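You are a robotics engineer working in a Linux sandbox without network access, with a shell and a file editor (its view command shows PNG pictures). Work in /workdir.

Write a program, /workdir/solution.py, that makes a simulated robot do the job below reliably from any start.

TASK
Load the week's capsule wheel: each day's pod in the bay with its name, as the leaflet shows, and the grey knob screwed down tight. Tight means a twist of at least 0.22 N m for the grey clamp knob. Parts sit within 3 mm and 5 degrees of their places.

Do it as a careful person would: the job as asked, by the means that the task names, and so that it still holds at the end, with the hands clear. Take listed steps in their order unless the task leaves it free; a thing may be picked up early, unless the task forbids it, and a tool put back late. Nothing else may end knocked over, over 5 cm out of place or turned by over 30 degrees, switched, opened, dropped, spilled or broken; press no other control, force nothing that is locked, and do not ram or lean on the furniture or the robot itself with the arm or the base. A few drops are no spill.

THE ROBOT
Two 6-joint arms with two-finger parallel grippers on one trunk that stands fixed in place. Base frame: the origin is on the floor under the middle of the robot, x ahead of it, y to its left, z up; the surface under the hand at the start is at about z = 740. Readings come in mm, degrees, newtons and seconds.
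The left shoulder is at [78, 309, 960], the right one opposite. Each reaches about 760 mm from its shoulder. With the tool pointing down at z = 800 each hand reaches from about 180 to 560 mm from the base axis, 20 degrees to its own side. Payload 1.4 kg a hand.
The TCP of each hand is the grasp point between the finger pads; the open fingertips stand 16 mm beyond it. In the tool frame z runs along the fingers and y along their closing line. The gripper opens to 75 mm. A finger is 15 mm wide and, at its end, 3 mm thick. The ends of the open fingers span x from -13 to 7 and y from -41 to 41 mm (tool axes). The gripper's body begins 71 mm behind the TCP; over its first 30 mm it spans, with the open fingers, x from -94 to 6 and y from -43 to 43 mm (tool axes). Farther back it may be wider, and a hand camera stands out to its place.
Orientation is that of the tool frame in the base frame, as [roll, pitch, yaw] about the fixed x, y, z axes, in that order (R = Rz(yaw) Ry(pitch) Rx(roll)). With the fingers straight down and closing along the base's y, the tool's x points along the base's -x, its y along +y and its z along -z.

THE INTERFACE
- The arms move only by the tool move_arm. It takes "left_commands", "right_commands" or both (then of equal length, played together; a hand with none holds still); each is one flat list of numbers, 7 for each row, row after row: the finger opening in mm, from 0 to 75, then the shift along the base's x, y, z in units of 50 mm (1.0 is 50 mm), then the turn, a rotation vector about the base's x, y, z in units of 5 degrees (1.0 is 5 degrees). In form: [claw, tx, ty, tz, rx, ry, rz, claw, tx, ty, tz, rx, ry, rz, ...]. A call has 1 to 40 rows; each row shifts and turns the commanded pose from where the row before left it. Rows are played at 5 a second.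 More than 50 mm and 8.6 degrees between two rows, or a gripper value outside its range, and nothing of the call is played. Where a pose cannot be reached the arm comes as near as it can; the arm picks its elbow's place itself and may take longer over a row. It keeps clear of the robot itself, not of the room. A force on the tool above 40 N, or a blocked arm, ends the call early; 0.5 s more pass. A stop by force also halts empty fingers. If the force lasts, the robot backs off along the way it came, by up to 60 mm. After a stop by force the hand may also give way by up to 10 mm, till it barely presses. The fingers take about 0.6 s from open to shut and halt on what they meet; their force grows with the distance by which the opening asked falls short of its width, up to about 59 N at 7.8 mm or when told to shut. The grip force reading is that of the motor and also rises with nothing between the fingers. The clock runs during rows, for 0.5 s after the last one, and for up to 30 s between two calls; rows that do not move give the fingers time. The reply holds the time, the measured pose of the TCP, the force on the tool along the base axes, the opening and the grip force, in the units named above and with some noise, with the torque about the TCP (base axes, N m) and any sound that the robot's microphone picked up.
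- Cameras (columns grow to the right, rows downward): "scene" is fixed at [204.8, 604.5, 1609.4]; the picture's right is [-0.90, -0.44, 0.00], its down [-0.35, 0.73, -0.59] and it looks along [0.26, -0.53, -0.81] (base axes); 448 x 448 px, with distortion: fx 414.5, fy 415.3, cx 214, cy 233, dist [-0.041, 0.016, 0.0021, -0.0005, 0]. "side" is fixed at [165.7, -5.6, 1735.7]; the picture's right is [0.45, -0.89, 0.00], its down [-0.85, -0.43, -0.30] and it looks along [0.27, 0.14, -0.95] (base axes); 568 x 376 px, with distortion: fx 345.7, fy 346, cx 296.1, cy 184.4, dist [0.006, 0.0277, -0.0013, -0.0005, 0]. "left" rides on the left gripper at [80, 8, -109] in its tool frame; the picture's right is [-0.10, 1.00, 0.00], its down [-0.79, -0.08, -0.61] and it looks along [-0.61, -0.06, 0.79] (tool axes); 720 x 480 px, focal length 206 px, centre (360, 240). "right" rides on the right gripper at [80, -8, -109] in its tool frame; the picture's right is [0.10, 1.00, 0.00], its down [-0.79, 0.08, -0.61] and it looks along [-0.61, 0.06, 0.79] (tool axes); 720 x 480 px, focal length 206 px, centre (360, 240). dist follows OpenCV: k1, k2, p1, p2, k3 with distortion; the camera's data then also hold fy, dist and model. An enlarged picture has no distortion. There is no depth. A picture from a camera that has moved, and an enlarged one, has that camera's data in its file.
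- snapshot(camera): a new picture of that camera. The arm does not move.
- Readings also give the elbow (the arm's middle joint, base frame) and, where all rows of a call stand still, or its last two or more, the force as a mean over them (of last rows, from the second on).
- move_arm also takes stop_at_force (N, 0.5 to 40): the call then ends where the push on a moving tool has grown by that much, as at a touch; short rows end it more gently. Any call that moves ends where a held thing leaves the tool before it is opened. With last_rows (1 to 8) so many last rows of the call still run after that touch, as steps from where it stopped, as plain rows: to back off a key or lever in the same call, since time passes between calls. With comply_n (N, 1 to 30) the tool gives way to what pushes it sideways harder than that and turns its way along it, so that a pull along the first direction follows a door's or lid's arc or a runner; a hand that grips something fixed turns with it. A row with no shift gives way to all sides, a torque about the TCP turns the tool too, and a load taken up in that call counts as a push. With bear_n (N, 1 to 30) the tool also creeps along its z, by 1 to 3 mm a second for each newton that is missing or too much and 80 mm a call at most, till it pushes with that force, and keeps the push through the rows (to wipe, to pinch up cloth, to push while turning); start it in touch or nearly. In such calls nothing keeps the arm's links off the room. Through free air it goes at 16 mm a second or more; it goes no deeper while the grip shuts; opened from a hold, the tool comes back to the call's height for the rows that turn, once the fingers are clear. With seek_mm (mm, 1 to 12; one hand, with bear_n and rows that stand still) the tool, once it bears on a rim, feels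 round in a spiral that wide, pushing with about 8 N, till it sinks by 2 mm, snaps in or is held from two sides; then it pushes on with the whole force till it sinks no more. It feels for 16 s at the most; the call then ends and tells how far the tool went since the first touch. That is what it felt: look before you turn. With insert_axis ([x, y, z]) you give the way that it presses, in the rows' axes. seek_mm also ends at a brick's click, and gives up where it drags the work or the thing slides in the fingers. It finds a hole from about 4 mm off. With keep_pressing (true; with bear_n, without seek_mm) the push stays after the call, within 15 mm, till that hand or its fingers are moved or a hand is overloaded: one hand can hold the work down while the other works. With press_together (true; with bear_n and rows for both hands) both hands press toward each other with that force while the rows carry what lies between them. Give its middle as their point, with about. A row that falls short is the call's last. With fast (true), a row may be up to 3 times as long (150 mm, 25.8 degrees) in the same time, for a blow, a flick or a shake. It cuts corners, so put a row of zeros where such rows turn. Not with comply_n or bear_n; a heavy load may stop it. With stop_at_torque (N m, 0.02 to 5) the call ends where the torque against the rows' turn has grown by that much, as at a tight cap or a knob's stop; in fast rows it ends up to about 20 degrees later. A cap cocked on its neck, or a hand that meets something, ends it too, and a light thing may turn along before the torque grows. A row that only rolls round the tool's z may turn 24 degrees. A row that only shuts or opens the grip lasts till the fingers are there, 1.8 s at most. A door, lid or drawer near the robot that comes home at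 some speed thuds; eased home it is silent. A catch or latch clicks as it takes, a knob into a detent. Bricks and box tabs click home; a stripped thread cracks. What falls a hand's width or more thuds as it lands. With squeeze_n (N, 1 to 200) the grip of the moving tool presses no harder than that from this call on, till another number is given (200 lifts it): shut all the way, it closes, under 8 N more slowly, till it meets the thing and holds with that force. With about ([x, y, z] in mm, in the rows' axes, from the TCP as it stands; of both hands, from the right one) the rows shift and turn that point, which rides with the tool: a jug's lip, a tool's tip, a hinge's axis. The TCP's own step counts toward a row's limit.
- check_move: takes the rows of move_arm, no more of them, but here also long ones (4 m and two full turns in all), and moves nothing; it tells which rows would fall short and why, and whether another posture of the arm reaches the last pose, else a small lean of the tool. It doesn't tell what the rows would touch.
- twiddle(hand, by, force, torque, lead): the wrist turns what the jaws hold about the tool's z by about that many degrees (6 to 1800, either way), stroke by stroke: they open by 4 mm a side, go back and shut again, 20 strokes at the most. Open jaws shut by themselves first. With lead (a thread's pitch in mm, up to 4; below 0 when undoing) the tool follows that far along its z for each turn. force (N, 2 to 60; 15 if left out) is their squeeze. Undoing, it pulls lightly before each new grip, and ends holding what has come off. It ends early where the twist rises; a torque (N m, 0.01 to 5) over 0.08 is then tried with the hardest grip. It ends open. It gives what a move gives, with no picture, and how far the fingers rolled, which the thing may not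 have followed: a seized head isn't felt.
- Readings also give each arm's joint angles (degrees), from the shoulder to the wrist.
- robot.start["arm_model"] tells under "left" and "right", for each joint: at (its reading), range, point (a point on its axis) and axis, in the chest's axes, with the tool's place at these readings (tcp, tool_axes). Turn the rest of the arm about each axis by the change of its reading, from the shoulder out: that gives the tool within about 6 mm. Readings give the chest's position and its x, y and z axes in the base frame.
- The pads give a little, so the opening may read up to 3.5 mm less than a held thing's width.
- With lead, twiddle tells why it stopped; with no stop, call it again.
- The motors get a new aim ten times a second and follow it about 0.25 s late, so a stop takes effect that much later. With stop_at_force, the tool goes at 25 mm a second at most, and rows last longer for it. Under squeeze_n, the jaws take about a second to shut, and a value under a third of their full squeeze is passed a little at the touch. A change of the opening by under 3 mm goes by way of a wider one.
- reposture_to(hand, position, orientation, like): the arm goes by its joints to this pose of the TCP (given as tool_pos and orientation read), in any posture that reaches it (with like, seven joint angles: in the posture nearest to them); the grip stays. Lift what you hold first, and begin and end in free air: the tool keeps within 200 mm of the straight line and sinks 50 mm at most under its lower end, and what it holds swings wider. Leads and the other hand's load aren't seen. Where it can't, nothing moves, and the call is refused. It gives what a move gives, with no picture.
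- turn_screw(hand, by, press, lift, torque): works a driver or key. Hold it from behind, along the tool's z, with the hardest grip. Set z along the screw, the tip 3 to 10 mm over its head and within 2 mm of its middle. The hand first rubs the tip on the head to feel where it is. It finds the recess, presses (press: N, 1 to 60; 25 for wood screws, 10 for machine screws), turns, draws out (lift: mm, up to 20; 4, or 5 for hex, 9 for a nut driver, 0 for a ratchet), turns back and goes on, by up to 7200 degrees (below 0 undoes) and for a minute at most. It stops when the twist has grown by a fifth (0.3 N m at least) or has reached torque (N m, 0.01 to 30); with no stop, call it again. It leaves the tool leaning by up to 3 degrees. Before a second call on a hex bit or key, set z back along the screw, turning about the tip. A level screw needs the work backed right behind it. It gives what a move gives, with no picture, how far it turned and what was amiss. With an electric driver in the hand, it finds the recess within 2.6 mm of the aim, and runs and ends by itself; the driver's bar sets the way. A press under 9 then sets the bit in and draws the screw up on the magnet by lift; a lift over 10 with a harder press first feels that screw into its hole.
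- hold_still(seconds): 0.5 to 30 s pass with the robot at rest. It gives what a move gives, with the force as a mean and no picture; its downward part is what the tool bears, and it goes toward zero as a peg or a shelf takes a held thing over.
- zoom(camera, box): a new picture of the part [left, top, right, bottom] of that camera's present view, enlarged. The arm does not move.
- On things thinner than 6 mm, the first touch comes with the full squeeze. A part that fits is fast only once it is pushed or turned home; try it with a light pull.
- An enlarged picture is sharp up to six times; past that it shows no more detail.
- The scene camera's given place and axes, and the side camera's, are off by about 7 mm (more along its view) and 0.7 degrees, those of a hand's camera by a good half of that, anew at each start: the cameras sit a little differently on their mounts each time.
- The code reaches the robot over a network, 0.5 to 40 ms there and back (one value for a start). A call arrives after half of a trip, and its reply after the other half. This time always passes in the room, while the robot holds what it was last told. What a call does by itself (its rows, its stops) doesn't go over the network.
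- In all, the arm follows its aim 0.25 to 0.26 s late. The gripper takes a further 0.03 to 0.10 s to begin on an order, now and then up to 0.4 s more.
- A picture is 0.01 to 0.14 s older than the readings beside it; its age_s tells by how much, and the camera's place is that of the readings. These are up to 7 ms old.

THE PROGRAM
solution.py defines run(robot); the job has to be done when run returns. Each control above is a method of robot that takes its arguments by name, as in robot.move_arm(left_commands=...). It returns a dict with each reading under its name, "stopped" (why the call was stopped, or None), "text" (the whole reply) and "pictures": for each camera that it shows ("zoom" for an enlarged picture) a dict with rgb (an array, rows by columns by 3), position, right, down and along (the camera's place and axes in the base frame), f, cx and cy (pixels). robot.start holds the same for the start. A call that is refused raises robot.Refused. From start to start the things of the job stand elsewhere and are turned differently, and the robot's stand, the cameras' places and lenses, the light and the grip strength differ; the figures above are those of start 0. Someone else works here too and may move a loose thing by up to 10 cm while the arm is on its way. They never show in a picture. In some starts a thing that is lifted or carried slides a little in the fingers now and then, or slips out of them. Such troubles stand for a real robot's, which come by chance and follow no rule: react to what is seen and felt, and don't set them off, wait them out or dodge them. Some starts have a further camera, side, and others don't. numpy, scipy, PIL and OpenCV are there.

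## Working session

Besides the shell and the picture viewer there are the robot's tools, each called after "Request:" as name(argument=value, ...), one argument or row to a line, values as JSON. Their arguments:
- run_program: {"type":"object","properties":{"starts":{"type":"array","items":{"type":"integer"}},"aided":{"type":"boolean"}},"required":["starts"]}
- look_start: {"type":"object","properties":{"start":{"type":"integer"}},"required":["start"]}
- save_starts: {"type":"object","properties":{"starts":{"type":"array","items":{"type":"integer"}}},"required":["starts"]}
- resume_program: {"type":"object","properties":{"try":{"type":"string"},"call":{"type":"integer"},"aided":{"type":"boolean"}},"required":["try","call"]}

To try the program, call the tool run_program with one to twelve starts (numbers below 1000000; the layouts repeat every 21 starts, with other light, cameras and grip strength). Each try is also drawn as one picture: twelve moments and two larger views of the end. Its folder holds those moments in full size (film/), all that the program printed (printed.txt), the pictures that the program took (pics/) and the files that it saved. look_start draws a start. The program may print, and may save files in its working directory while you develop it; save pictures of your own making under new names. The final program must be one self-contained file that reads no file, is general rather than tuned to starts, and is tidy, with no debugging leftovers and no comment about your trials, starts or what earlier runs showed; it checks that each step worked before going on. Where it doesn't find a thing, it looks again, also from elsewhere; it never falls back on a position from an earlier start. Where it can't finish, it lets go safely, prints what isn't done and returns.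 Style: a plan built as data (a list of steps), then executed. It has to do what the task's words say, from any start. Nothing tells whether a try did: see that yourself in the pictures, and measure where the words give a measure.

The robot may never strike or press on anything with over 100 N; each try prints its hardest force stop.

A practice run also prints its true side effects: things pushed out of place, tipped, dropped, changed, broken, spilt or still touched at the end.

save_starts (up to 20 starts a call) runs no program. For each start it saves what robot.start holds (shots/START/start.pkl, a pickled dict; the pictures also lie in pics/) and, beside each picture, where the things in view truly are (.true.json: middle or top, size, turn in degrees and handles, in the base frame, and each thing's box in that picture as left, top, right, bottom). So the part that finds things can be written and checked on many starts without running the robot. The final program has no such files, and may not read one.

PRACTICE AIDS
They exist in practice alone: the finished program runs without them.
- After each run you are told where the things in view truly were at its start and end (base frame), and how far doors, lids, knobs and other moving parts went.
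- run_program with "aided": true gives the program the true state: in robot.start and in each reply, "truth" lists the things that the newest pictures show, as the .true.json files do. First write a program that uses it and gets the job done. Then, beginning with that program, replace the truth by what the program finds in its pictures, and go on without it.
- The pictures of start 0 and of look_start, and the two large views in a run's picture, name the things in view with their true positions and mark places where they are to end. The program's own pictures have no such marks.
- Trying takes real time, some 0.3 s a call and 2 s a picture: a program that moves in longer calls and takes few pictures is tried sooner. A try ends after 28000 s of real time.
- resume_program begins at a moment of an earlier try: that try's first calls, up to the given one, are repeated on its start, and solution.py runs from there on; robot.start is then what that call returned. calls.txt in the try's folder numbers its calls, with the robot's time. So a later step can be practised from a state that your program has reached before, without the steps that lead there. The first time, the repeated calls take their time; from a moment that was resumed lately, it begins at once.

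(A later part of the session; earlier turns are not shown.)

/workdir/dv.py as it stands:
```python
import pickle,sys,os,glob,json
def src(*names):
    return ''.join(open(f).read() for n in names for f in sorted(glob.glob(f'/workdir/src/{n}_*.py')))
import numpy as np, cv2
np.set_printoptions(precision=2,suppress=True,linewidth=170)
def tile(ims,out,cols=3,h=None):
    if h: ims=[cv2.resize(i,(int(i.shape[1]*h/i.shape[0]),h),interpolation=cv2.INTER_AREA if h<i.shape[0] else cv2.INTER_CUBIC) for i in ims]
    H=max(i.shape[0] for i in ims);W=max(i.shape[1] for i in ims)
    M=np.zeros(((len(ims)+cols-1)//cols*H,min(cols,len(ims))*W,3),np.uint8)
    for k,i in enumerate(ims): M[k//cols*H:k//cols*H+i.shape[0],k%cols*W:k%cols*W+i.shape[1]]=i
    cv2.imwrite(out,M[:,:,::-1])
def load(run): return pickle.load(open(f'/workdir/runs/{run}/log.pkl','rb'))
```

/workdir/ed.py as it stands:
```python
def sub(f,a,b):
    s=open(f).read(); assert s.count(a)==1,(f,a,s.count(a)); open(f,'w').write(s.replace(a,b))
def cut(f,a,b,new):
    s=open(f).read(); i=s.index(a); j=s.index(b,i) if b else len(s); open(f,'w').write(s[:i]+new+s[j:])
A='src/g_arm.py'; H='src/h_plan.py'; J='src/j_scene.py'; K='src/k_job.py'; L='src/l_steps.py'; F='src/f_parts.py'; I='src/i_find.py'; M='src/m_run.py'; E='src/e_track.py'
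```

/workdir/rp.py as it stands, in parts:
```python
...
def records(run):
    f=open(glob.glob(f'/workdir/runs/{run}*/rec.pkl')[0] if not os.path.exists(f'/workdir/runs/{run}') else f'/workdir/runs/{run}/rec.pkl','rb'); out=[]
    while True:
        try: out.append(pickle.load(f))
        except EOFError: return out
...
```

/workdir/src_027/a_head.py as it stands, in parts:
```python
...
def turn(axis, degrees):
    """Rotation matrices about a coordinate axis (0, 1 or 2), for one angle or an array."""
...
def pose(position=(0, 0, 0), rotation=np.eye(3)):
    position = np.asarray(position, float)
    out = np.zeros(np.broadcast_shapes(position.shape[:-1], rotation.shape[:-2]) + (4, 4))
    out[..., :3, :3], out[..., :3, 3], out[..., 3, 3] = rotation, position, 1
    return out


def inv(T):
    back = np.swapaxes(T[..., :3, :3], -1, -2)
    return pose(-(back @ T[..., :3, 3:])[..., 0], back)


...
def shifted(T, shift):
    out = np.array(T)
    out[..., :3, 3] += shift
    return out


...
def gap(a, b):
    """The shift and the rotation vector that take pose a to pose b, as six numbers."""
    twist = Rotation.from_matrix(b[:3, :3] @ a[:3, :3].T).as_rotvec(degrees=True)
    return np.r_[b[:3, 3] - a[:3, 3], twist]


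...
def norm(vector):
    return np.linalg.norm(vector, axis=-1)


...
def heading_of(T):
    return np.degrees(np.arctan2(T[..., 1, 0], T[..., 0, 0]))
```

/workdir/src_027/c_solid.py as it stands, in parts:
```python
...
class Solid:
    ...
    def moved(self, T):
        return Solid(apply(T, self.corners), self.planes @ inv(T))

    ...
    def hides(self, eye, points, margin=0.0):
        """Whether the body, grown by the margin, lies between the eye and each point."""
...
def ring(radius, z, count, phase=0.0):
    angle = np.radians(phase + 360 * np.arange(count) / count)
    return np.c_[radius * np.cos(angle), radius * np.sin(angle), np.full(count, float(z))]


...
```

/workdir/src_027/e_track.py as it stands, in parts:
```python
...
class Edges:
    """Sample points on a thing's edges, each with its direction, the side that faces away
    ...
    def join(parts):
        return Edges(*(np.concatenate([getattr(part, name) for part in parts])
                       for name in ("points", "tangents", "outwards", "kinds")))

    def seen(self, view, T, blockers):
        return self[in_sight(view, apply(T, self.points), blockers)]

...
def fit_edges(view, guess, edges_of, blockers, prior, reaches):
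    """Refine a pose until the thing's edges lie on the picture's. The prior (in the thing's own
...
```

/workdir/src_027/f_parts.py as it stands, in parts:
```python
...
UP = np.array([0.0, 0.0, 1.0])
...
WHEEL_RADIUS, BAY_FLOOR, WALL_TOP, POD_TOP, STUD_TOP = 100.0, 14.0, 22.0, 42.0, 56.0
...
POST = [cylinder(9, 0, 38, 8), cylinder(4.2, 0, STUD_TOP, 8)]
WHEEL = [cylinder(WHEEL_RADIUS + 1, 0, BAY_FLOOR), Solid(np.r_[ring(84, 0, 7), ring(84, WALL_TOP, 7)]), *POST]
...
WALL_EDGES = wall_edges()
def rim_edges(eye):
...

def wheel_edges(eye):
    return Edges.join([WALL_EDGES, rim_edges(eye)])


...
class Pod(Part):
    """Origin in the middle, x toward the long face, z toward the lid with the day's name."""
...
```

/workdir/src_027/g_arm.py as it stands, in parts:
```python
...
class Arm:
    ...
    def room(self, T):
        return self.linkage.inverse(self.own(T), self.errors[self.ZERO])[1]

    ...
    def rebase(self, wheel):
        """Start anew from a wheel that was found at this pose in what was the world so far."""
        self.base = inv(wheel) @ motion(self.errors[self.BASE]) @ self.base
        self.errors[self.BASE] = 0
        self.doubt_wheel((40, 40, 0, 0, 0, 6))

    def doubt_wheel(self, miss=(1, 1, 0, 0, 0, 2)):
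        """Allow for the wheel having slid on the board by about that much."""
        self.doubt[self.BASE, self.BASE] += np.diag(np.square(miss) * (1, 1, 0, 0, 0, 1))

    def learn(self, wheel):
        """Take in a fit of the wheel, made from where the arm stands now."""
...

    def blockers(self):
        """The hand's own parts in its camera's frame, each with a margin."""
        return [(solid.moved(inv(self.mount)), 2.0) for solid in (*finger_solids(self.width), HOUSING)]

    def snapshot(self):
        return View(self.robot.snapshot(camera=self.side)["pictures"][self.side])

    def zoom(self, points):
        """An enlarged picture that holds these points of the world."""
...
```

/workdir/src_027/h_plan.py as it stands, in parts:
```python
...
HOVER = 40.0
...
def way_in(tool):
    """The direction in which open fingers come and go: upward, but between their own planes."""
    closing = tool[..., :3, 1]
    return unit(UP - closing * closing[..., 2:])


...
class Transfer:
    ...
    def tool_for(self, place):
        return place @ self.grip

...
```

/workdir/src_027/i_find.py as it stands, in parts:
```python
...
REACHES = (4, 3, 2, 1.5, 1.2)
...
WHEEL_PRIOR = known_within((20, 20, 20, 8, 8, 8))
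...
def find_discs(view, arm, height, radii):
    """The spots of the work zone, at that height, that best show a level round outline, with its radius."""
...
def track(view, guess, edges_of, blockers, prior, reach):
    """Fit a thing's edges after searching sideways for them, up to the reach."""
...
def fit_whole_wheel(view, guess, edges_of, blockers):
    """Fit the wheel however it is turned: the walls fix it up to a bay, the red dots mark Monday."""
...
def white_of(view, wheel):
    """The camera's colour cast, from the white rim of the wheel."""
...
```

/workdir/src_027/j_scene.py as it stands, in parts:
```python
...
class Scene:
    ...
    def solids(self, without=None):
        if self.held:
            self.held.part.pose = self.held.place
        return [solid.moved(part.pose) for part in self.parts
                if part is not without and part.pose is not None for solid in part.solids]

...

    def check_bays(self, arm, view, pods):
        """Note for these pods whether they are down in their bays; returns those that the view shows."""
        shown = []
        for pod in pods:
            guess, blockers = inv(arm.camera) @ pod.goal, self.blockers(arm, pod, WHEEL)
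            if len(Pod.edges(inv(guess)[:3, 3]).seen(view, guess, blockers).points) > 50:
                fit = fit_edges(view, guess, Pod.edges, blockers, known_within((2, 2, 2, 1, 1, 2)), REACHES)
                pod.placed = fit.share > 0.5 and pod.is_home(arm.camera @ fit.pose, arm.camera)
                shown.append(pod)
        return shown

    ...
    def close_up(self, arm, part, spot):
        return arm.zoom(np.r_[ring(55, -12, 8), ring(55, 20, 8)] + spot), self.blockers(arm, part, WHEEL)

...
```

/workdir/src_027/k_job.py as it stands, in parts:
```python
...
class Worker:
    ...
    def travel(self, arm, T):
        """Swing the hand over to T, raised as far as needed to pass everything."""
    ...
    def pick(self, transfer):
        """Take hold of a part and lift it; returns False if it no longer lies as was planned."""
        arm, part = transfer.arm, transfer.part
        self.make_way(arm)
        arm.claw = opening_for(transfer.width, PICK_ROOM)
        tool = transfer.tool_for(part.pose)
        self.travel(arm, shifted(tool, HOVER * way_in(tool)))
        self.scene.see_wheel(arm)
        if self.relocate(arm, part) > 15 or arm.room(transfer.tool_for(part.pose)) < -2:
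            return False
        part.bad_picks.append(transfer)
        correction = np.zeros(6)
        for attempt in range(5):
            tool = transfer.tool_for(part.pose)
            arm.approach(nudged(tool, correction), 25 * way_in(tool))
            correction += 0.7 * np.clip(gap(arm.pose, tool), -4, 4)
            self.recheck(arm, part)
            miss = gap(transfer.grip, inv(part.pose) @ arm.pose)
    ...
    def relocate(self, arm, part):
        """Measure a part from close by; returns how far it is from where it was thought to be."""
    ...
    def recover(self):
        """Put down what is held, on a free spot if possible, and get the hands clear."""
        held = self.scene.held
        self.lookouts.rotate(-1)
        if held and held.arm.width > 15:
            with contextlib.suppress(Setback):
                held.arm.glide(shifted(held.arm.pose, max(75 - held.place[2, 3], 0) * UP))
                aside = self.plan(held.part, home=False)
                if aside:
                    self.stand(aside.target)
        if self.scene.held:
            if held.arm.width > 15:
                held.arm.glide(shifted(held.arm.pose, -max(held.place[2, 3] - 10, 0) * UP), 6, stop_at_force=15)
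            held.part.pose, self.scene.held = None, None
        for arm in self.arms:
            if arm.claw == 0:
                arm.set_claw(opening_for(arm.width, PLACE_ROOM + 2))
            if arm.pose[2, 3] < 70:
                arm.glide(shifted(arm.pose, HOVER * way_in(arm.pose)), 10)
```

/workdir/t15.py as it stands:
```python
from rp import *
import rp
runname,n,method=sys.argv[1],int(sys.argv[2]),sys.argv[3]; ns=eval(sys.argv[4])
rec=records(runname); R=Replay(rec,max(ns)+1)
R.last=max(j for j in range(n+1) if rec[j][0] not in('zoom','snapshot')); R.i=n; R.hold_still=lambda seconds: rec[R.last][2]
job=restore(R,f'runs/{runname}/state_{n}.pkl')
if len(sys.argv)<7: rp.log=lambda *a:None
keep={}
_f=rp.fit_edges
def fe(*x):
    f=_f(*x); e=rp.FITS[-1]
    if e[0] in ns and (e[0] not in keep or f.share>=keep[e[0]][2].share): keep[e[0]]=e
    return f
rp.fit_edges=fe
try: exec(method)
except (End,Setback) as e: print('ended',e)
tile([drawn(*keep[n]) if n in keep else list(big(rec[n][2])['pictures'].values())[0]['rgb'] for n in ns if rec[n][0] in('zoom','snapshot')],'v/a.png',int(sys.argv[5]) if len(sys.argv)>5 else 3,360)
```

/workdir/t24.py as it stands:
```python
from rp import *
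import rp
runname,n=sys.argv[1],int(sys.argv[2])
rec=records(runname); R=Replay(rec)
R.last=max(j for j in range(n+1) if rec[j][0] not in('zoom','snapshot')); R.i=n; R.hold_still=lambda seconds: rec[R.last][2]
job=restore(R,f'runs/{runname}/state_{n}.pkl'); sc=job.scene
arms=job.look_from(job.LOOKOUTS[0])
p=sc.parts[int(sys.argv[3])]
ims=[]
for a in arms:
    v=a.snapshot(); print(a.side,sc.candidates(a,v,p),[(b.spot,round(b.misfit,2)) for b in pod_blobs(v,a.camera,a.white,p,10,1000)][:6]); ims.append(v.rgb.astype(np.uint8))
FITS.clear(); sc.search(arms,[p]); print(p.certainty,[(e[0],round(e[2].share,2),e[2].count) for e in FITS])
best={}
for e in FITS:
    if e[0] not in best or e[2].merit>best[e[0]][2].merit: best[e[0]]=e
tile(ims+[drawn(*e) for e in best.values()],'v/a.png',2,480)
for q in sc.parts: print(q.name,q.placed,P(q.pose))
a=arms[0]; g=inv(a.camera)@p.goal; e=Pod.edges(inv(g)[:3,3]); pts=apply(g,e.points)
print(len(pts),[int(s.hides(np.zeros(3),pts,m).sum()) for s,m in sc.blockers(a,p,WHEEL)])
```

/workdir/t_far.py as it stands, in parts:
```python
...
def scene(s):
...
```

View /workdir/runs/027_start21/film.png

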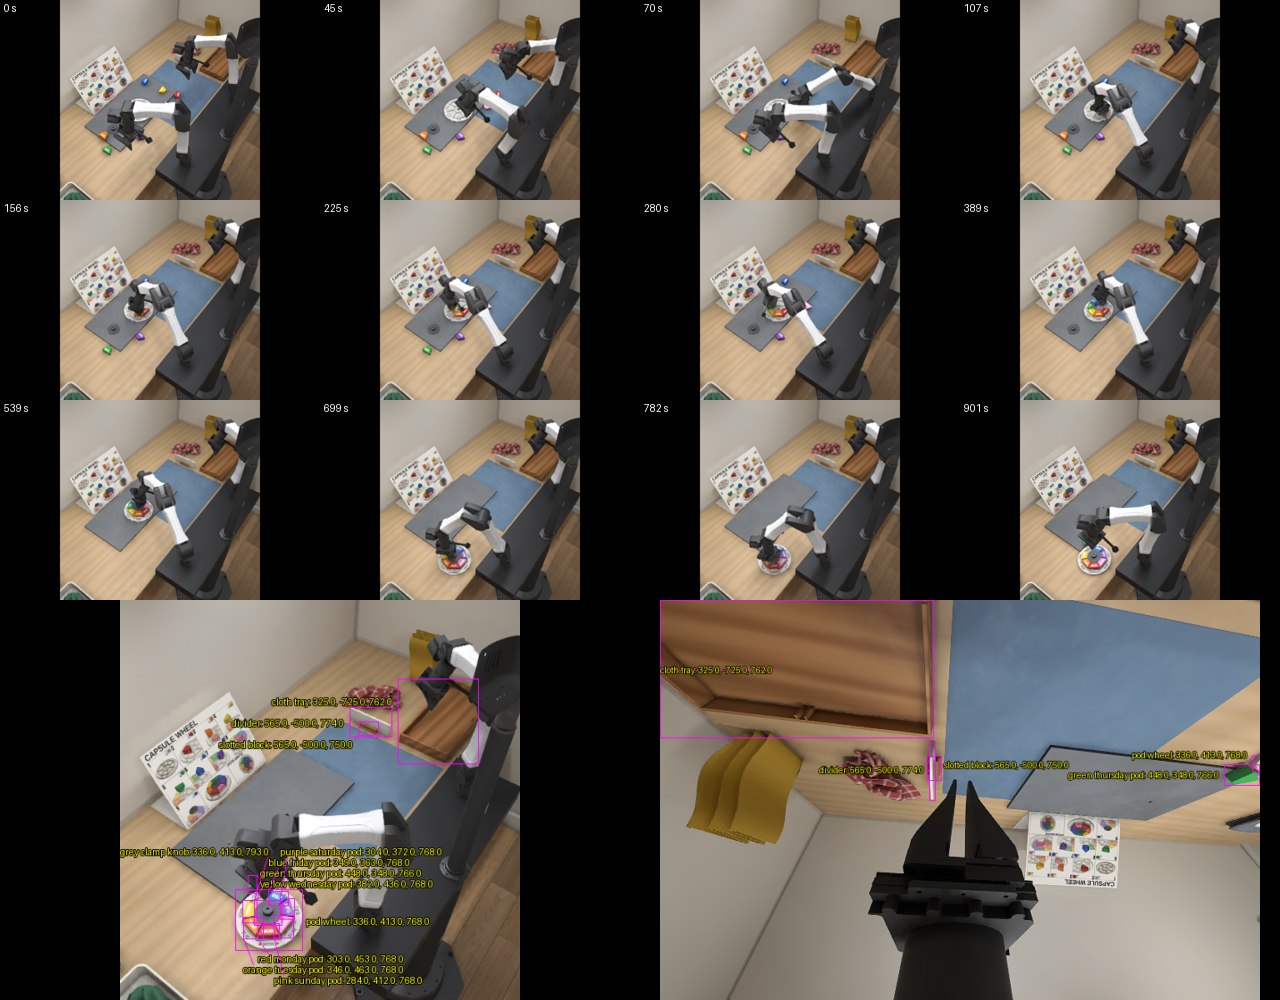

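```bash
cd /workdir; python t15.py 027_start24 423 'job.tighten()' '[430,446,453,462,471,479]' 3 v 2>&1 | tail -3 | cut -c1-170; cat t17.py; python t17.py 027_start24 '[429,433,435,438,442,445,449,452,456,458,461,465,467,470]'
```

```text
[470 573s]    stroke 37>40 h48.4 M [ 2.  0. -6.] F [-0.1  0.3 -0.1] w53.9 
[471 0s] SETBACK in knob_height the wheel is not where it was
ended the wheel is not where it was
from rp import *
rec=records(sys.argv[1])
for n in eval(sys.argv[2]):
    k=rec[n]
    if k[0]=='move_arm':
        r=k[2]; s='left' if 'left_commands' in k[1] else 'right'
        print(n,s,len(k[1][s+'_commands'])//7,np.array(r[s+'_tool_pos']),np.array(r[s+'_orientation']),np.array(r[s+'_joint angles']),'F',np.array(r[s+'_contact_force']),r['stopped'])
        extra=[l for l in r['text'].split('\n') if not any(w in l for w in('tool_pos','orientation','contact_force','moment','grip_width','finger_force','joint angles','elbow','chest','clock'))]
        if len(sys.argv)>3: print(extra)
429 left 14 [544.1  58.3 853.1] [ 176.3   38.2 -143.7] [ 33.7  64.2   0.   37.7  67.2 127.   67.6] F [-3.3  2.5 -0.4] None
433 left 9 [544.3  60.1 821. ] [ 176.3   38.  -143.9] [ 33.5  64.2   0.   45.   59.8 126.7  67.2] F [-5.   3.2  0.1] None
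435 left 22 [552.9  68.1 821.1] [-179.6   40.2   88.5] [ 17.7  62.3   0.   49.2  55.6  51.6 -69.4] F [-4.6  1.3  3.8] None
438 left 21 [544.5  60.1 824.3] [ 176.8   38.4 -143.6] [ 33.5  63.3   0.   46.   59.1 127.   67.2] F [0.3 1.  0.8] None
442 left 22 [553.   66.4 825.2] [-179.1   40.6   89.5] [ 17.7  62.3   0.   48.4  56.1  51.2 -68.4] F [-4.2  1.   4.3] None
445 left 21 [544.8  58.7 824.1] [ 176.6   38.  -144. ] [ 33.5  63.9   0.   44.9  59.8 126.7  66.9] F [-1.   0.6  0.3] None
449 left 22 [555.7  69.7 821.4] [-179.3   41.    89.3] [ 17.2  63.    0.   48.1  55.9  50.7 -69.1] F [-4.6  1.9  3.9] None
452 left 21 [545.5  59.3 824.2] [ 176.4   38.2 -144. ] [ 33.5  64.1   0.   44.5  60.1 126.8  66.9] F [10.2 -8.5 -0.6] None
456 left 9 [548.7  62.  822.7] [ 176.4   38.2 -139.9] [ 33.2  69.1   0.   34.8  67.7 127.5  71.7] F [ 1.1 -0.9 -0.1] None
458 left 22 [558.6  73.7 820.5] [-179.1   40.3   93.9] [ 17.   60.6   0.   52.9  50.6  52.4 -64. ] F [-4.4  2.2  3.2] None
461 left 21 [547.9  62.3 822.5] [ 176.3   38.4 -139.9] [ 33.2  68.8   0.   35.6  67.2 127.7  71.7] F [2.3 0.  0.5] None
465 left 8 [549.9  63.4 820.2] [ 176.    38.3 -137.5] [ 33.1  74.5   0.   24.5  74.7 128.   74.8] F [-1.9  0.2  0.9] None
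467 left 22 [550.6  62.3 818.3] [ 176.6   38.7 -140.7] [ 33.1  68.    0.   38.1  64.3 127.8  70.4] F [-11.9   8.6  -2.7] stopped in row 3 (left hand): the torque grew by the amount asked; the commanded pose is now the measured one
470 left 2 [551.9  64.7 817. ] [ 175.5   38.3 -137.9] [ 32.9  77.2   0.   19.8  76.9 128.1  74.5] F [-0.1  0.3 -0.1] None
```

View /workdir/v/a.png

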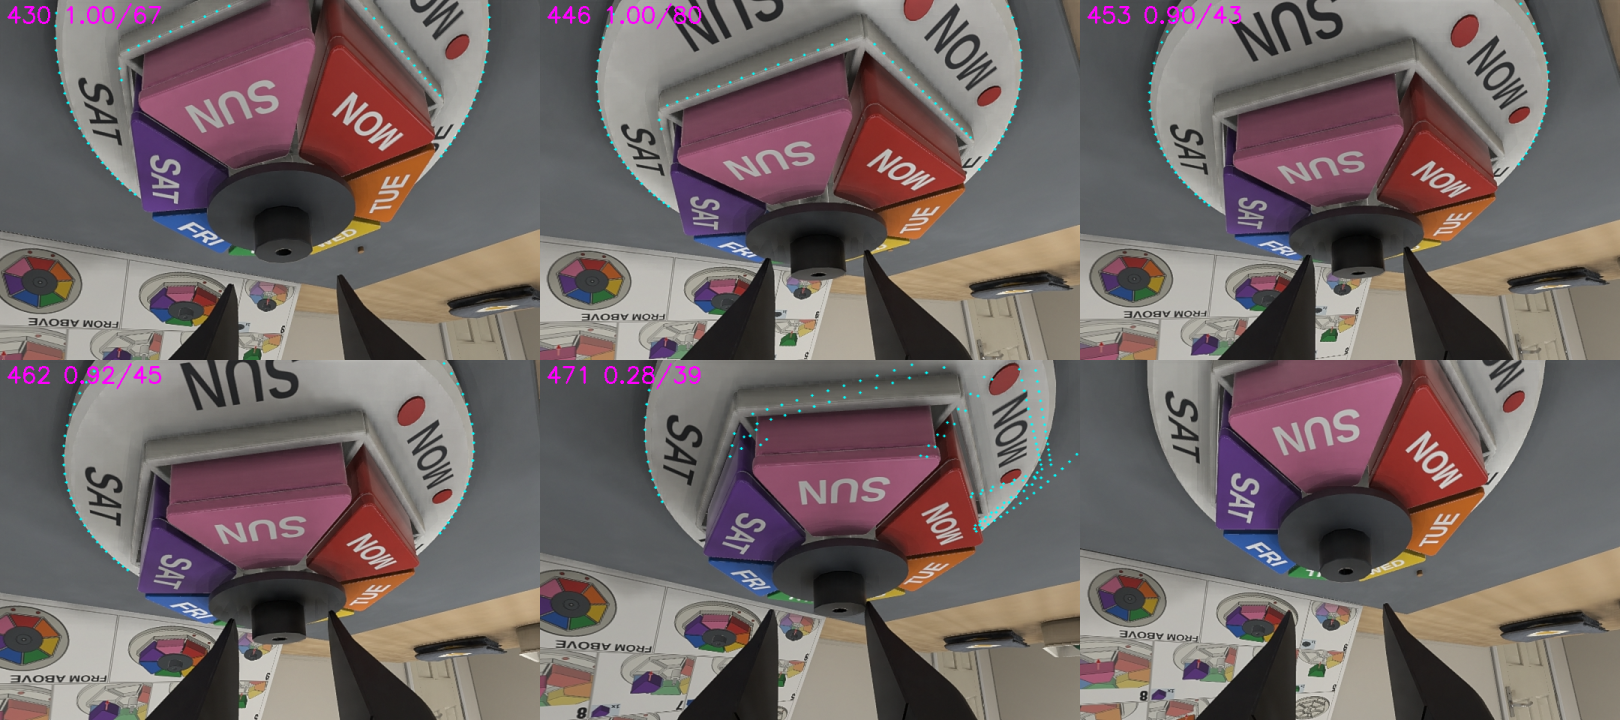

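```bash
cd /workdir; for r in 14 29 16 17; do echo == $r; grep -n -B9 -A7 -E "SETBACK" runs/027_start$r/log.txt | grep -vE "trim|saved" | cut -c1-190; done; grep -E "STOPPED|SOUND|UNSEAT" runs/027_start*/log.txt | grep -v "torque grew" | cut -c1-170
```

```text
== 14
146-[103 119s] > pick <left Tue w40 slant0 room17 FINAL>
148-[104 123s]    travel right [-235.  -463.5  268. ] h178.7 t160.0 -> None 
150-[105 126s]    travel left [-144.5  221.9   58.4] h-139.5 t179.1 -> None 
151-[106 126s]    learn left fit0.91/292 [-0.2  1.9  1.3 -0.1  0.1  0.1]
152-[107 126s]    measure left Tue -> [-141.5  223.4    2. ] h130.4 t1.4 fit0.94/106 [ 0.9 -0.2 -0.3  0.5  0.8 -0.1] 
153-[109 129s]    approach miss [ 0.5 -0.4  0.6  0.1  0.2  0.1]
154-[110 129s]    measure left Tue -> [-140.3  223.4    1.7] h130.3 t1.2 fit0.94/106 [ 1.1  0.  -0.3  0.2 -0.2 -0.2] 
155:[112 132s] SETBACK in pick the Tuesday pod has slipped
156-[112 132s] > recover
157-[114 134s] > seat Tue
159-[114 134s] > survey Tue
161-[115 137s]    travel left [-146.6  332.   278. ] h-179.7 t160.0 -> None 
--
394-[298 314s]    next_transfer True -> <right Fri w40 slant25 room31 FINAL> 
395-[298 314s] > pick <right Fri w40 slant25 room31 FINAL>
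397-[299 317s]    travel left [-197.   423.1  268. ] h-179.7 t160.0 -> None 
399-[300 321s]    travel right [ 131.3 -135.4   69.5] h-176.3 t153.8 -> None 
400-[301 321s]    learn right fit0.98/128 [ 6.5  0.6  2.6 -0.2 -0.1 -0. ]
401-[302 321s]    measure right Fri -> [ 136.7 -135.5    4.9] h-86.4 t0.6 fit0.99/112 [-3.5 -1.5 -9.8 -0.7  1.7 -0.4] 
402-[304 324s] STOPPED stopped in row 6 (right hand): the force on the tool passed its limit at 40 N (the readings are from after the stop); the commanded pose is now the measured one
403:[304 324s] SETBACK in pick stopped in row 6 (right hand): the force on the tool passed its limit at 40 N (the readings are from after the stop); the commanded pose is now the measured on
404-[304 324s] > recover
405-[305 326s] > seat Fri
407-[305 326s] > survey Fri
409-[306 330s]    travel right [-182.1 -336.   278. ] h178.7 t160.0 -> None 
== 29
175-[129 148s]    measure left cla -> [  4.2 306.8  -2.1] h-0.0 t0.2 fit0.87/146 [ 1.1  0.4 -1.6 -0.1  0.  -0. ] 
176-[129 148s]    search [left,right] [Tue,Wed,Thu,Fri,Sat,Sun,cla] -> None 
177-[129 148s]    next_transfer True -> <left Tue w40 slant0 room25 FINAL> 
178-[129 148s] > pick <left Tue w40 slant0 room25 FINAL>
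180-[130 153s]    travel right [-249.2 -562.8  268. ] h-177.3 t160.0 -> None 
182-[131 157s]    travel left [-170.2  -91.2   57.9] h-150.2 t179.3 -> None 
183-[132 157s]    measure left Tue -> [-219.2  -68.4  -26.1] h-50.9 t81.0 fit0.79/54 [ -51.9   21.5  -28.    99.1   15.7 -107.6] 
184:[132 157s] SETBACK in pick the Tuesday pod is not where it was
185-[132 157s] > recover
186-[133 159s] > seat Tue
188-[133 159s] > survey Tue
190-[134 163s]    travel left [-222.   342.9  278. ] h-178.7 t160.0 -> None 
== 16
196-[140 156s]    search [left,right] [Wed,Thu,Fri,Sat,Sun,cla] -> None 
197-[140 156s]    next_transfer True -> <left Wed w40 slant0 room22 FINAL> 
198-[140 156s] > pick <left Wed w40 slant0 room22 FINAL>
200-[141 161s]    travel right [-223.5 -552.8  268. ] h178.6 t160.0 -> None 
202-[142 165s]    travel left [-165.4  -85.7   57.5] h90.5 t179.7 -> None 
203-[143 165s]    learn left fit0.98/234 [-1.1 -1.1  1.3  0.2  0.1 -0. ]
204-[144 165s]    measure left Wed -> None fit0.09/10
205:[144 165s] SETBACK in pick the Wednesday pod is not where it was
206-[144 165s] > recover
207-[145 167s] > seat Wed
209-[145 167s] > survey Wed
211-[146 171s]    travel left [-174.1  333.8  278. ] h178.3 t160.0 -> None 
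== 17
57-[34 45s]    search [left,right] [Mon,Tue,Wed,Thu,Fri,Sat,Sun,cla] -> None 
58-[34 45s]    next_transfer True -> <left Mon w40 slant25 room4 FINAL> 
59-[34 45s] > pick <left Mon w40 slant25 room4 FINAL>
61-[35 50s]    travel right [-270.2 -620.4  268. ] h-179.5 t160.0 -> None 
63-[36 54s]    travel left [ -15.8 -182.5   69.1] h158.9 t154.7 -> None 
64-[37 54s]    learn left fit0.93/249 [-1.5 -1.9  0.7  0.   0.3 -0. ]
65-[38 54s]    measure left Mon -> None fit0.12/13
66:[38 54s] SETBACK in pick the Monday pod is not where it was
67-[38 54s] > recover
68-[38 54s] > seat Mon
70-[38 54s] > survey Mon
72-[39 59s]    travel left [-218.   347.1  278. ] h179.7 t160.0 -> None 
runs/027_start14/log.txt:[304 324s] STOPPED stopped in row 6 (right hand): the force on the tool passed its limit at 40 N (the readings are from after the stop); the comm
runs/027_start21/log.txt:[517 632s] SOUND heard: thud, thud
runs/027_start24/log.txt:[521 673s] STOPPED SHORT (out of reach)
runs/027_start24/log.txt:[563 718s] STOPPED SHORT (out of reach)
```

```bash
cd /workdir; sed -n 385,430p runs/027_start14/log.txt | grep -v saved | cut -c1-170; python t17.py 027_start14 'range(299,306)'; python t17.py 027_start14 'range(108,115)'; python - <<'EOF'
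from rp import *
rec=records('027_start14')
for n in (109,111,112,113): print(n,rec[n][0],rec[n][2]['left_grip_width'],rec[n][2]['left_finger_force'],[l for l in rec[n][2]['text'].split('\n')][:1])
EOF
grep -n "> seat Fri" runs/027_start14/log.txt; ls runs/027_start14 | grep state | tr '\n' ' '
```

```text
[290 314s]    check_bays left  [Mon,Tue,Wed,Thu] -> [Mon,Tue,Thu] 
[291 314s]    learn right fit0.99/331 [ 0.3 -0.2  0.1 -0.  -0.  -0. ]
[291 314s]    check_bays right  [Mon,Tue,Wed,Thu] -> [Mon,Tue,Wed] 
[294 314s]    measure right Fri -> [ 145.7 -133.2   10.6] h-85.9 t1.4 fit0.94/105 [ 5.9  0.9 -4.3  0.1  0.   0.1] 
[295 314s]    measure left Sat -> [ 25.3 359.2   0.8] h-175.0 t0.7 fit0.98/117 [ 1.5  0.7 -1.   0.  -0.  -0.1] 
[296 314s]    measure right Sun -> [-150.1  -69.7    4.1] h-94.3 t0.5 fit0.98/115 [-1.  -0.8  2.  -0.  -0.   0. ] 
[297 314s]    measure left cla -> [ 71.3 239.7  -1.3] h0.0 t0.4 fit0.82/137 [ 1.4  0.5 -1.3 -0.1 -0.2 -0. ] 
[298 314s]    measure right cla -> [ 71.4 241.   -1.4] h0.0 t0.3 fit0.92/142 [ 1.5  1.4 -1.5  0.1  0.2  0. ] 
[298 314s]    search [left,right] [Fri,Sat,Sun,cla] -> None 
[298 314s]    next_transfer True -> <right Fri w40 slant25 room31 FINAL> 
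[298 314s] > pick <right Fri w40 slant25 room31 FINAL>
[299 317s]    trim [-0.8 -1.4 -4.4 -0.5  0.8  0.2]
[299 317s]    travel left [-197.   423.1  268. ] h-179.7 t160.0 -> None 
[300 321s]    trim [-2.5 -0.9 -5.5 -0.4  0.4 -0.1]
[300 321s]    travel right [ 131.3 -135.4   69.5] h-176.3 t153.8 -> None 
[301 321s]    learn right fit0.98/128 [ 6.5  0.6  2.6 -0.2 -0.1 -0. ]
[302 321s]    measure right Fri -> [ 136.7 -135.5    4.9] h-86.4 t0.6 fit0.99/112 [-3.5 -1.5 -9.8 -0.7  1.7 -0.4] 
[304 324s] STOPPED stopped in row 6 (right hand): the force on the tool passed its limit at 40 N (the readings are from after the stop); the commanded pose is now the mea
[304 324s] SETBACK in pick stopped in row 6 (right hand): the force on the tool passed its limit at 40 N (the readings are from after the stop); the commanded pose is now
[304 324s] > recover
[305 326s] > seat Fri
[305 326s] > survey Fri
[306 330s]    trim [-2.1 -1.  -3.  -0.2  0.6  0.2]
[306 330s]    travel right [-182.1 -336.   278. ] h178.7 t160.0 -> None 
[307 332s]    trim [ 0.7 -0.2 -1.4  0.2  0.5 -0. ]
[307 332s]    travel left [-146.6  332.   278. ] h-179.7 t160.0 -> None 
[308 332s]    learn left fit0.95/288 [-0.9  0.1 -0.7  0.1  0.  -0.1]
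[308 332s]    check_bays left  [Mon,Tue,Wed,Thu] -> [Mon,Tue,Wed,Thu] 
[309 332s]    learn right fit0.99/362 [-6.  -1.  -0.7 -0.1  0.  -0.1]
[309 332s]    check_bays right  [Mon,Tue,Wed,Thu] -> [Mon,Tue,Wed,Thu] 
[312 332s]    measure right Fri -> [ 142.5 -133.7   12.9] h-86.7 t0.7 fit1.00/127 [ 5.8  1.8  8.  -0.3 -1.3 -0.3] 
[313 332s]    measure left Sat -> [ 25.3 358.6   1. ] h-174.9 t0.6 fit0.98/117 [ 1.3  0.  -1.2  0.   0.1  0.1] 
[314 332s]    measure right Sun -> [-149.7  -70.4    3.6] h-94.5 t0.5 fit1.00/119 [-0.6 -1.5  1.6  0.2 -0.4 -0.2] 
[315 332s]    measure left cla -> [ 71.4 239.2  -1.2] h0.0 t0.5 fit0.86/145 [ 1.5  0.  -1.3 -0.3 -0.3 -0. ] 
[315 332s]    search [left,right] [Fri,Sat,Sun,cla] -> None 
[315 332s]    next_transfer True -> <right Fri w40 slant30 room49 FINAL> 
[315 332s] > pick <right Fri w40 slant30 room49 FINAL>
[316 334s]    trim [ 0.9  0.3  0.1  0.3 -0.3  0.2]
[316 334s]    travel left [-197.   423.1  268. ] h-179.7 t160.0 -> None 
[317 338s]    trim [ 0.8 -0.3  4.3  0.3 -0.8 -0.2]
[317 338s]    travel right [ 131.  -134.9   68.9] h-176.6 t149.3 -> None 
[318 338s]    learn right fit1.00/102 [ 0.8  1.1 -1.7 -0.1  0.3  0.2]
[319 338s]    measure right Fri -> [ 142.3 -134.    12.7] h-86.1 t0.7 fit0.98/111 [ 1.5  0.6 -1.5  0.7  0.2  0.6] 
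[321 342s]    approach miss [-3.  -2.  -1.4 -0.4  0.3  0.1]
[322 342s]    measure right Fri -> [ 141.9 -133.6   12. ] h-86.4 t0.3 fit1.00/113 [-0.4  0.4 -0.7 -0.6  0.3 -0.3] 
299 left 9 [ 305.5  424.9 1009.6] [-177.2   15.9 -179. ] [-28.8  -2.3   0.   99.3  70.2  80.2 -27.1] F [ 0.1 -0.8 -1.3] None
300 right 15 [ 630.1 -121.   823.8] [-179.8   29.2 -174.7] [18.4 70.1  0.  32.3 49.  96.5 11.5] F [-15.9  -6.1  -2.4] None
303 right 3 [ 641.8 -121.7  818.7] [ 179.7   30.1 -174.5] [17.9 76.6  0.  20.7 53.  95.8 10.7] F [-7.4 -2.3  1.5] None
304 right 9 [ 619.4 -126.6  775.7] [-178.7   23.9 -174.5] [18.2 78.8  0.  24.3 53.8 96.4 11.6] F [-6.3 -1.8 -2.2] stopped in row 6 (right hand): the force on the tool passed its limit at 40 N (the readings are from after the stop); the commanded pose is now the measured one
305 right 6 [ 612.4 -128.7  814.2] [-178.6   23.5 -174.4] [18.2 73.8  0.  25.8 57.7 96.3 11.6] F [-0.7 -0.7 -1. ] None
108 left 2 [353.2 233.4 792.9] [ 175.8   -4.3 -139.3] [  6.5  31.2   0.  111.1  43.7  89.7  47. ] F [-4.4  1.6  1.5] None
109 left 8 [355.3 234.4 769.8] [ 176.6   -4.8 -139.3] [  5.8  34.6   0.  112.2  39.   88.9  46.3] F [ 0.3 -0.6  0.3] None
111 left 1 [354.3 234.5 768.9] [ 176.8   -4.9 -139.7] [  5.8  34.6   0.  112.5  38.6  88.7  45.9] F [ 2.3 -0.1  1.1] None
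112 left 5 [356.2 234.7 808.7] [ 176.9   -4.8 -139.8] [  5.7  29.4   0.  109.8  46.4  88.7  45.7] F [ 0.4 -1.3 -0.9] None
113 left 1 [357.  234.6 809.4] [ 177.1   -4.7 -139.9] [  5.7  29.2   0.  109.8  46.4  88.7  45.7] F [ 0.5 -0.3 -1.7] None
114 left 7 [359.1 234.3 848.7] [ 177.1   -4.6 -139.9] [  5.7  25.1   0.  105.6  54.5  88.7  45.6] F [-0.2  0.2 -1.4] None
109 move_arm 57.9 0.1 ['clock: 128.8']
111 move_arm 39.3 54.0 ['clock: 130.0']
112 move_arm 0.0 41.5 ['clock: 131.6']
113 move_arm 12.2 0.1 ['clock: 132.5']
377:[287 307s] > seat Fri
405:[305 326s] > seat Fri
state_114.pkl state_137.pkl state_153.pkl state_20.pkl state_208.pkl state_221.pkl state_271.pkl state_287.pkl state_305.pkl state_328.pkl state_347.pkl state_391.pkl state_410.pkl state_429.pkl state_450.pkl state_468.pkl state_484.pkl state_73.pkl state_89.pkl 
```

```bash
cd /workdir; cat t18.py; python t18.py 027_start14 287 'job.seat(job.scene.pods[4])' 305 2>&1 | tail -22 | cut -c1-200; python t15.py 027_start14 287 'job.seat(job.scene.pods[4])' '[294,301,302]' 3 2>&1 | tail -3;  python - <<'EOF'
from rp import *
rec=records('027_start14')
for n in (300,303,304):
    c=np.array(rec[n][1]['right_commands']).reshape(-1,7); print(n, (c[:,1:4]*50).sum(0),(c[:,4:]*5).sum(0)); 
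    if n==304: print(c[:,1:]*[50,50,50,5,5,5]); print(rec[n][2]['text'][:900])
EOF
```

```text
from rp import *
import rp
rp.log=lambda *a:None
runname,n,method,last=sys.argv[1],int(sys.argv[2]),sys.argv[3],int(sys.argv[4])
rec=records(runname); R=Replay(rec,last+1)
R.last=max(j for j in range(n+1) if rec[j][0] not in('zoom','snapshot')); R.i=n; R.hold_still=lambda seconds: rec[R.last][2]
job=restore(R,f'runs/{runname}/state_{n}.pkl')
a=job.arms[0]; print(a.linkage.limits.T,a.linkage.crank,a.errors[a.ZERO]); print(rec[0][2]['arm_model']['left']['range'])
_p=Arm.play
def play(s,aims,*x,**k):
    r=_p(s,aims,*x,**k)
    qs=np.array([s.linkage.inverse(T)[0] for T in aims]) if len(aims) else np.zeros((1,6))
    print(NOW[0],s.side,'aim',s.aim[:3,3],'miss',gap(s.aim,s.read),'elbow aims',qs[:,2].min().round(1),qs[-1,2].round(1),'q',s.joints,'cam',s.camera[:3,3],'F',s.reading('contact_force'))
    return r
Arm.play=play
try: exec(method)
except (End,Setback) as e: print('ended',e)
[[-110.  -88.    2.  -88.  -88. -118.]
 [ 110.  118.  175.   88.   88.  118.]] 13.754254697440615 [-0.  -0.  -0.7 -3.4 -0.6 -0.5]
[[-148.0, 173.0], [-88.0, 118.0], [0.0, 0.0], [2.0, 175.0], [-88.0, 88.0], [2.0, 178.0], [-118.0, 118.0]]
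288 left aim [ 338.5  209.  1030.1] miss [-1.  -0.9  1.2 -0.5  0.1 -0.2] elbow aims 41.3 98.2 q [-20.3  -5.3  98.1  65.8  -8.3 -18.8] cam [-285.5  199.3  348.8] F [-0.1 -0.4  0.2]
289 right aim [ 303.3 -178.1 1048.9] miss [-0.8 -2.2 -1.3 -0.2  0.4 -0.1] elbow aims 103.5 103.5 q [ 31.1 -14.8 103.7  64.4  14.8  27.9] cam [-319.7 -201.1  348.5] F [ 0.6 -0.9 -0.8]
299 left aim [ 304.7  425.6 1011. ] miss [ 0.8 -0.7 -1.4  0.1  0.1  0.3] elbow aims 98.5 99.0 q [28.8 -2.4 99.3 70.2  9.8 27. ] cam [-308.3  429.4  340.8] F [ 0.1 -0.8 -1.3]
300 right aim [ 634.1 -120.5  827.8] miss [-4.  -0.5 -4.  -0.6  0.5 -0.3] elbow aims 29.9 29.9 q [18.4 70.2 32.3 49.1  6.6 11.5] cam [  10.5 -152.4  126.2] F [-15.9  -6.1  -2.4]
303 right aim [ 637.9 -124.1  810. ] miss [ 3.9  2.4  8.7 -0.  -1.5 -0.1] elbow aims 21.3 21.3 q [17.9 76.3 21.5 52.7  5.9 10.7] cam [  15.3 -155.1  117.2] F [-7.4 -2.3  1.5]
304 right aim [ 619.4 -126.6  775.7] miss [0. 0. 0. 0. 0. 0.] elbow aims 22.1 24.1 q [18.2 78.3 25.5 53.1  6.4 11.6] cam [  -0.7 -156.4   88.9] F [-6.3 -1.8 -2.2]
ended stopped in row 6 (right hand): the force on the tool passed its limit at 40 N (the readings are from after the stop); the commanded pose is now the measured one
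ended 
300 [ 330.7   57.9 -221.7] [-0.4  0.9  5.7]
303 [  4.5  -3.3 -16.4] [0.1 1.1 0.3]
304 [ -3.5   4.8 -33.8] [-1.   0.9 -1. ]
[[-3.5  1.5 -4.5 -0.5  0.6 -0.5]
 [-3.3  1.3 -4.2 -0.5  0.6 -0.4]
 [ 1.4  1.2 -3.7  0.  -0.3 -0.1]
 [ 0.5  0.2 -4.7  0.  -0.   0. ]
 [ 0.5  0.2 -4.7  0.  -0.   0. ]
 [ 0.4  0.2 -4.7  0.  -0.   0. ]
 [ 0.4  0.2 -4.7  0.  -0.   0. ]
 [ 0.2  0.1 -2.4  0.  -0.   0. ]
 [ 0.   0.   0.   0.   0.   0. ]]
clock: 324.1
left_tool_pos: [305.6, 424.8, 1009.7]
left_orientation: [-177.2, 15.9, -179.1]
left_contact_force: [-0.3, -0.6, 0.4]
left_moment: [0.02, -0.03, -0.03]
left_grip_width: 10.1
left_finger_force: 0.1
left_joint angles: [-28.7, -2.3, 0.0, 99.3, 70.2, 80.2, -27.0]
left_elbow: [66.0, 306.7, 1225.0]
right_tool_pos: [619.4, -126.6, 775.7]
right_orientation: [-178.7, 23.9, -174.5]
right_contact_force: [-6.3, -1.8, -2.2]
right_moment: [0.04, 0.14, 0.06]
right_grip_width: 58.1
right_finger_force: 0.1
right_joint angles: [18.2, 78.8, 0.0, 24.3, 53.8, 96.4, 11.6]
right_elbow: [325.7, -211.4, 1012.2]
right joints allow a turn about the tool's z of: [100.0, -130.0]
chest position: [0.0, 0.1, 959.9]
chest axes: [[1.0, 0.0, 0.0001], [0.0, 1.0, 0.0], [-0.0001, 0.0, 1.0]]
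stops so far: 1, the hardest at 40 N
stopped in row 6 (right hand): the force on the tool passed its limit at 40 N (the read
```

View /workdir/v/a.png

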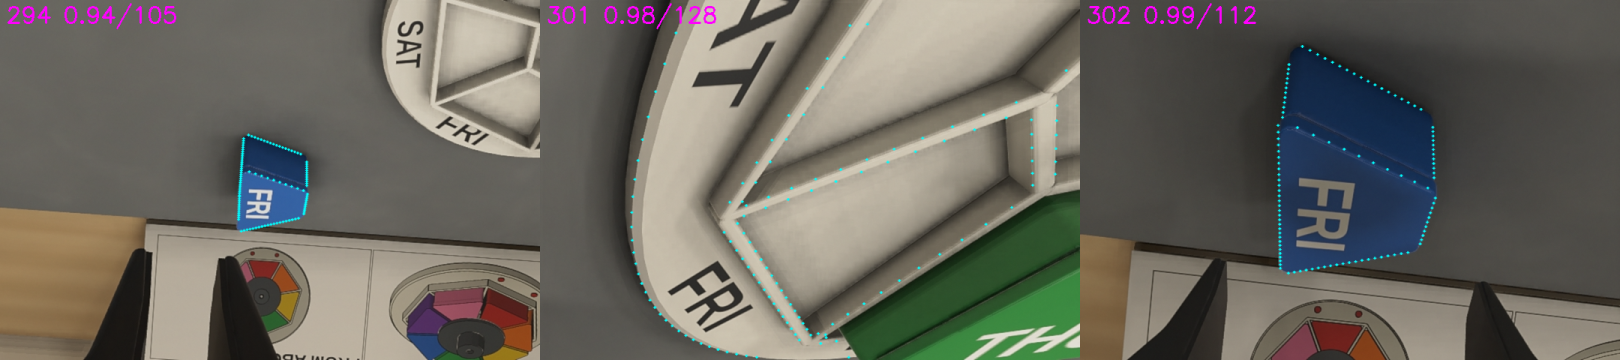

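```bash
cd /workdir; python - <<'EOF'
from ed import *
sub(F,'''def wheel_edges(eye):
    return Edges.join([WALL_EDGES, rim_edges(eye)])
''','''def wheel_edges(solids, eye):
    """The wheel's edges that are in sight past these solids, which ride with it while it is fitted."""
    edges = Edges.join([WALL_EDGES, rim_edges(eye)])
    return edges[~np.any([solid.hides(eye, edges.points, 1.5) for solid in POST + solids], axis=0)]
''')
cut(J,"    def blockers(self","    def check_bays",'''    def blockers(self, arm, part):
        """All that may hide the part, in the camera's frame."""
        camera = inv(arm.camera)
        return arm.blockers() + [(solid.moved(camera), 1.5) for solid in WHEEL + self.solids(part)]

    # The wheel

    def see_wheel(self, arm, least=85):
        """Look at the wheel where it is expected, if so many of its edge points are in sight, and
        calibrate the arm by it; returns the view."""
        guess, blockers, held = inv(arm.camera), arm.blockers(), self.held and self.held.part
        edges_of = functools.partial(wheel_edges, self.solids(held))
        if held:
            blockers += [(solid.moved(guess @ held.pose), 1.5) for solid in held.solids]
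        if len(edges_of(arm.camera[:3, 3]).seen(arm.wide, guess, blockers).points) < least:
            return None
        view = arm.zoom(ring(WHEEL_RADIUS + 15, 10, 12))
        fit = fit_edges(view, guess, edges_of, blockers, WHEEL_PRIOR, REACHES)
        if fit.share < 0.85:
            fit = max(fit, track(view, guess, edges_of, blockers, WHEEL_PRIOR, 33), key=lambda fit: fit.share)
            fit = fit_edges(view, fit.pose, edges_of, blockers, WHEEL_PRIOR, REACHES)
        turned = gap(np.eye(4), arm.camera @ fit.pose)[3:]
        if fit.share < 0.65 or (fit.count < 130 and norm(turned * (1, 1, 0.4)) > 4):
            return None
        arm.learn(fit)
        return view

    def find_wheel(self, arm):
        """Search all that the arm sees for the wheel; returns where it stood in the world so far.
        Till it is known how the wheel is turned, its load may be in any of the bays."""
        load = [solid.moved(part.pose) for part in self.parts if part.placed for solid in part.solids]
        any_load = load and load + [Pod.solids[0].moved(pod.goal) for pod in self.pods]
        for spot, radius in find_discs(arm.snapshot(), arm, BAY_FLOOR, range(84, 135, 5))[:3]:
            view, blockers = arm.zoom(ring(radius + 25, 0, 12) + spot), arm.blockers()
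            middle = spot + (1 - WHEEL_RADIUS / radius) * (arm.camera[:3, 3] - spot)
            T = fit_whole_wheel(view, inv(arm.camera) @ pose(middle - BAY_FLOOR * UP),
                                functools.partial(wheel_edges, any_load), blockers)
            if T is None:
                continue
            fit = fit_edges(view, T, functools.partial(wheel_edges, load), blockers, WHEEL_PRIOR, REACHES)
            if fit.share > 0.6:
                found = arm.camera @ fit.pose
                found = pose(found[:3, 3] * (1, 1, 0), turn(2, heading_of(found)))
                arm.rebase(found)
                arm.learn(fit)
                arm.white = white_of(view, fit.pose)
                return found

''')
sub(J,"self.blockers(arm, pod, WHEEL)","self.blockers(arm, pod)")
sub(J,"self.blockers(arm, part, WHEEL)","self.blockers(arm, part)")
sub(A,'''        self.doubt[self.BASE, self.BASE] += np.diag(np.square(miss) * (1, 1, 0, 0, 0, 1))
''','''        ways = np.diag(np.multiply(miss, (1, 1, 0, 0, 0, 1.0)))
        ways[5, :3] = np.radians(miss[5]) * np.cross(UP, self.errors[:3])  # it turns about its own middle
        self.doubt[self.BASE, self.BASE] += ways.T @ ways
''')
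sub(K,'''        self.travel(arm, shifted(tool, HOVER * way_in(tool)))
        self.scene.see_wheel(arm)
        if self.relocate(arm, part) > 15 or arm.room(transfer.tool_for(part.pose)) < -2:
''','''        least_room = np.clip(arm.room(tool) - 2, -2, 3)
        self.travel(arm, shifted(tool, HOVER * way_in(tool)))
        self.scene.see_wheel(arm)
        if self.relocate(arm, part) > 15 or arm.room(transfer.tool_for(part.pose)) < least_room:
''')
sub(K,"            if arm.pose[2, 3] < 70:\n","            if arm.pose[2, 3] < 95:\n")
EOF
sed -i 's/sc.blockers(a,p,WHEEL)/sc.blockers(a,p)/' t24.py
python t15.py 027_start24 423 'job.tighten()' '[430,446,453,462,471,479]' 3 v 2>&1 | grep -E "learn|SETB|knob_h" | cut -c1-170; python t15.py 027_start21 443 'job.tighten()' '[450,459,466,487,494,503]' 3 v 2>&1 | grep -E "learn|SETB|knob_h" | cut -c1-170
```

```text
[426 0s]    learn left fit0.99/156 [ 0.1  2.4 -0.9  0.2  0.1  0.1]
[427 0s]    learn right fit0.99/157 [-0.9  0.8 -0.2 -0.   0.1  0.1]
[430 0s]    learn left fit0.98/65 [ 0.4 -0.4  0.4 -0.2  0.2  0. ]
[431 0s]    knob_height left -> 48.90 
[439 0s]    learn left fit1.00/80 [-0.1 -0.3  0.1  0.2 -0.  -0.2]
[440 0s]    knob_height left -> 48.62 
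[446 0s]    learn left fit1.00/80 [ 0.2  0.3  0.1  0.2  0.  -0. ]
[447 0s]    knob_height left -> 48.12 
[453 0s]    learn left fit1.00/88 [ 4.8  3.5  0.7 -0.  -0.2 -3.4]
[454 0s]    knob_height left -> 47.66 
[462 0s]    learn left fit0.98/99 [ 2.8  2.   0.2  0.1 -0.1 -3.1]
[463 0s]    knob_height left -> 47.17 
[471 0s] SETBACK in knob_height the wheel is not where it was
[446 0s]    learn left fit0.97/153 [-0.1  2.5 -1.1  0.2  0.1  0.3]
[447 0s]    learn right fit0.97/153 [-0.2  0.  -0.4 -0.   0.1  0.1]
[450 0s]    learn left fit0.99/99 [ 0.6 -1.6  0.6  0.2 -0.2 -0.1]
[451 0s]    knob_height left -> 49.23 
[459 0s]    learn left fit0.99/109 [-0.1  0.4 -0.5  0.2 -0.   0. ]
[460 0s]    knob_height left -> 48.49 
[466 0s]    learn left fit0.99/107 [ 0.1 -0.8  0.4  0.1 -0.1 -0. ]
[467 0s]    knob_height left -> 48.17 
[473 0s]    learn left fit0.96/108 [-0.3  0.4  0.3  0.1 -0.1 -0.1]
[474 0s]    knob_height left -> 47.64 
[480 0s]    learn left fit0.96/107 [ 0.1  0.2 -0.6  0.1  0.1  0. ]
[481 0s]    knob_height left -> 47.01 
[487 0s]    learn left fit0.99/111 [ 0.2 -0.2  0.3  0.1 -0.1 -0.1]
[488 0s]    knob_height left -> 46.69 
[494 0s]    learn left fit0.95/107 [ 0.3  0.4  0.   0.  -0.1 -0.4]
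[495 0s]    knob_height left -> 46.10 
[503 0s]    learn left fit0.94/116 [ 4.7  3.3  0.7 -0.1 -0.1 -3.8]
[416 0s] SETBACK in knob_height the clamp knob is not where it was
```

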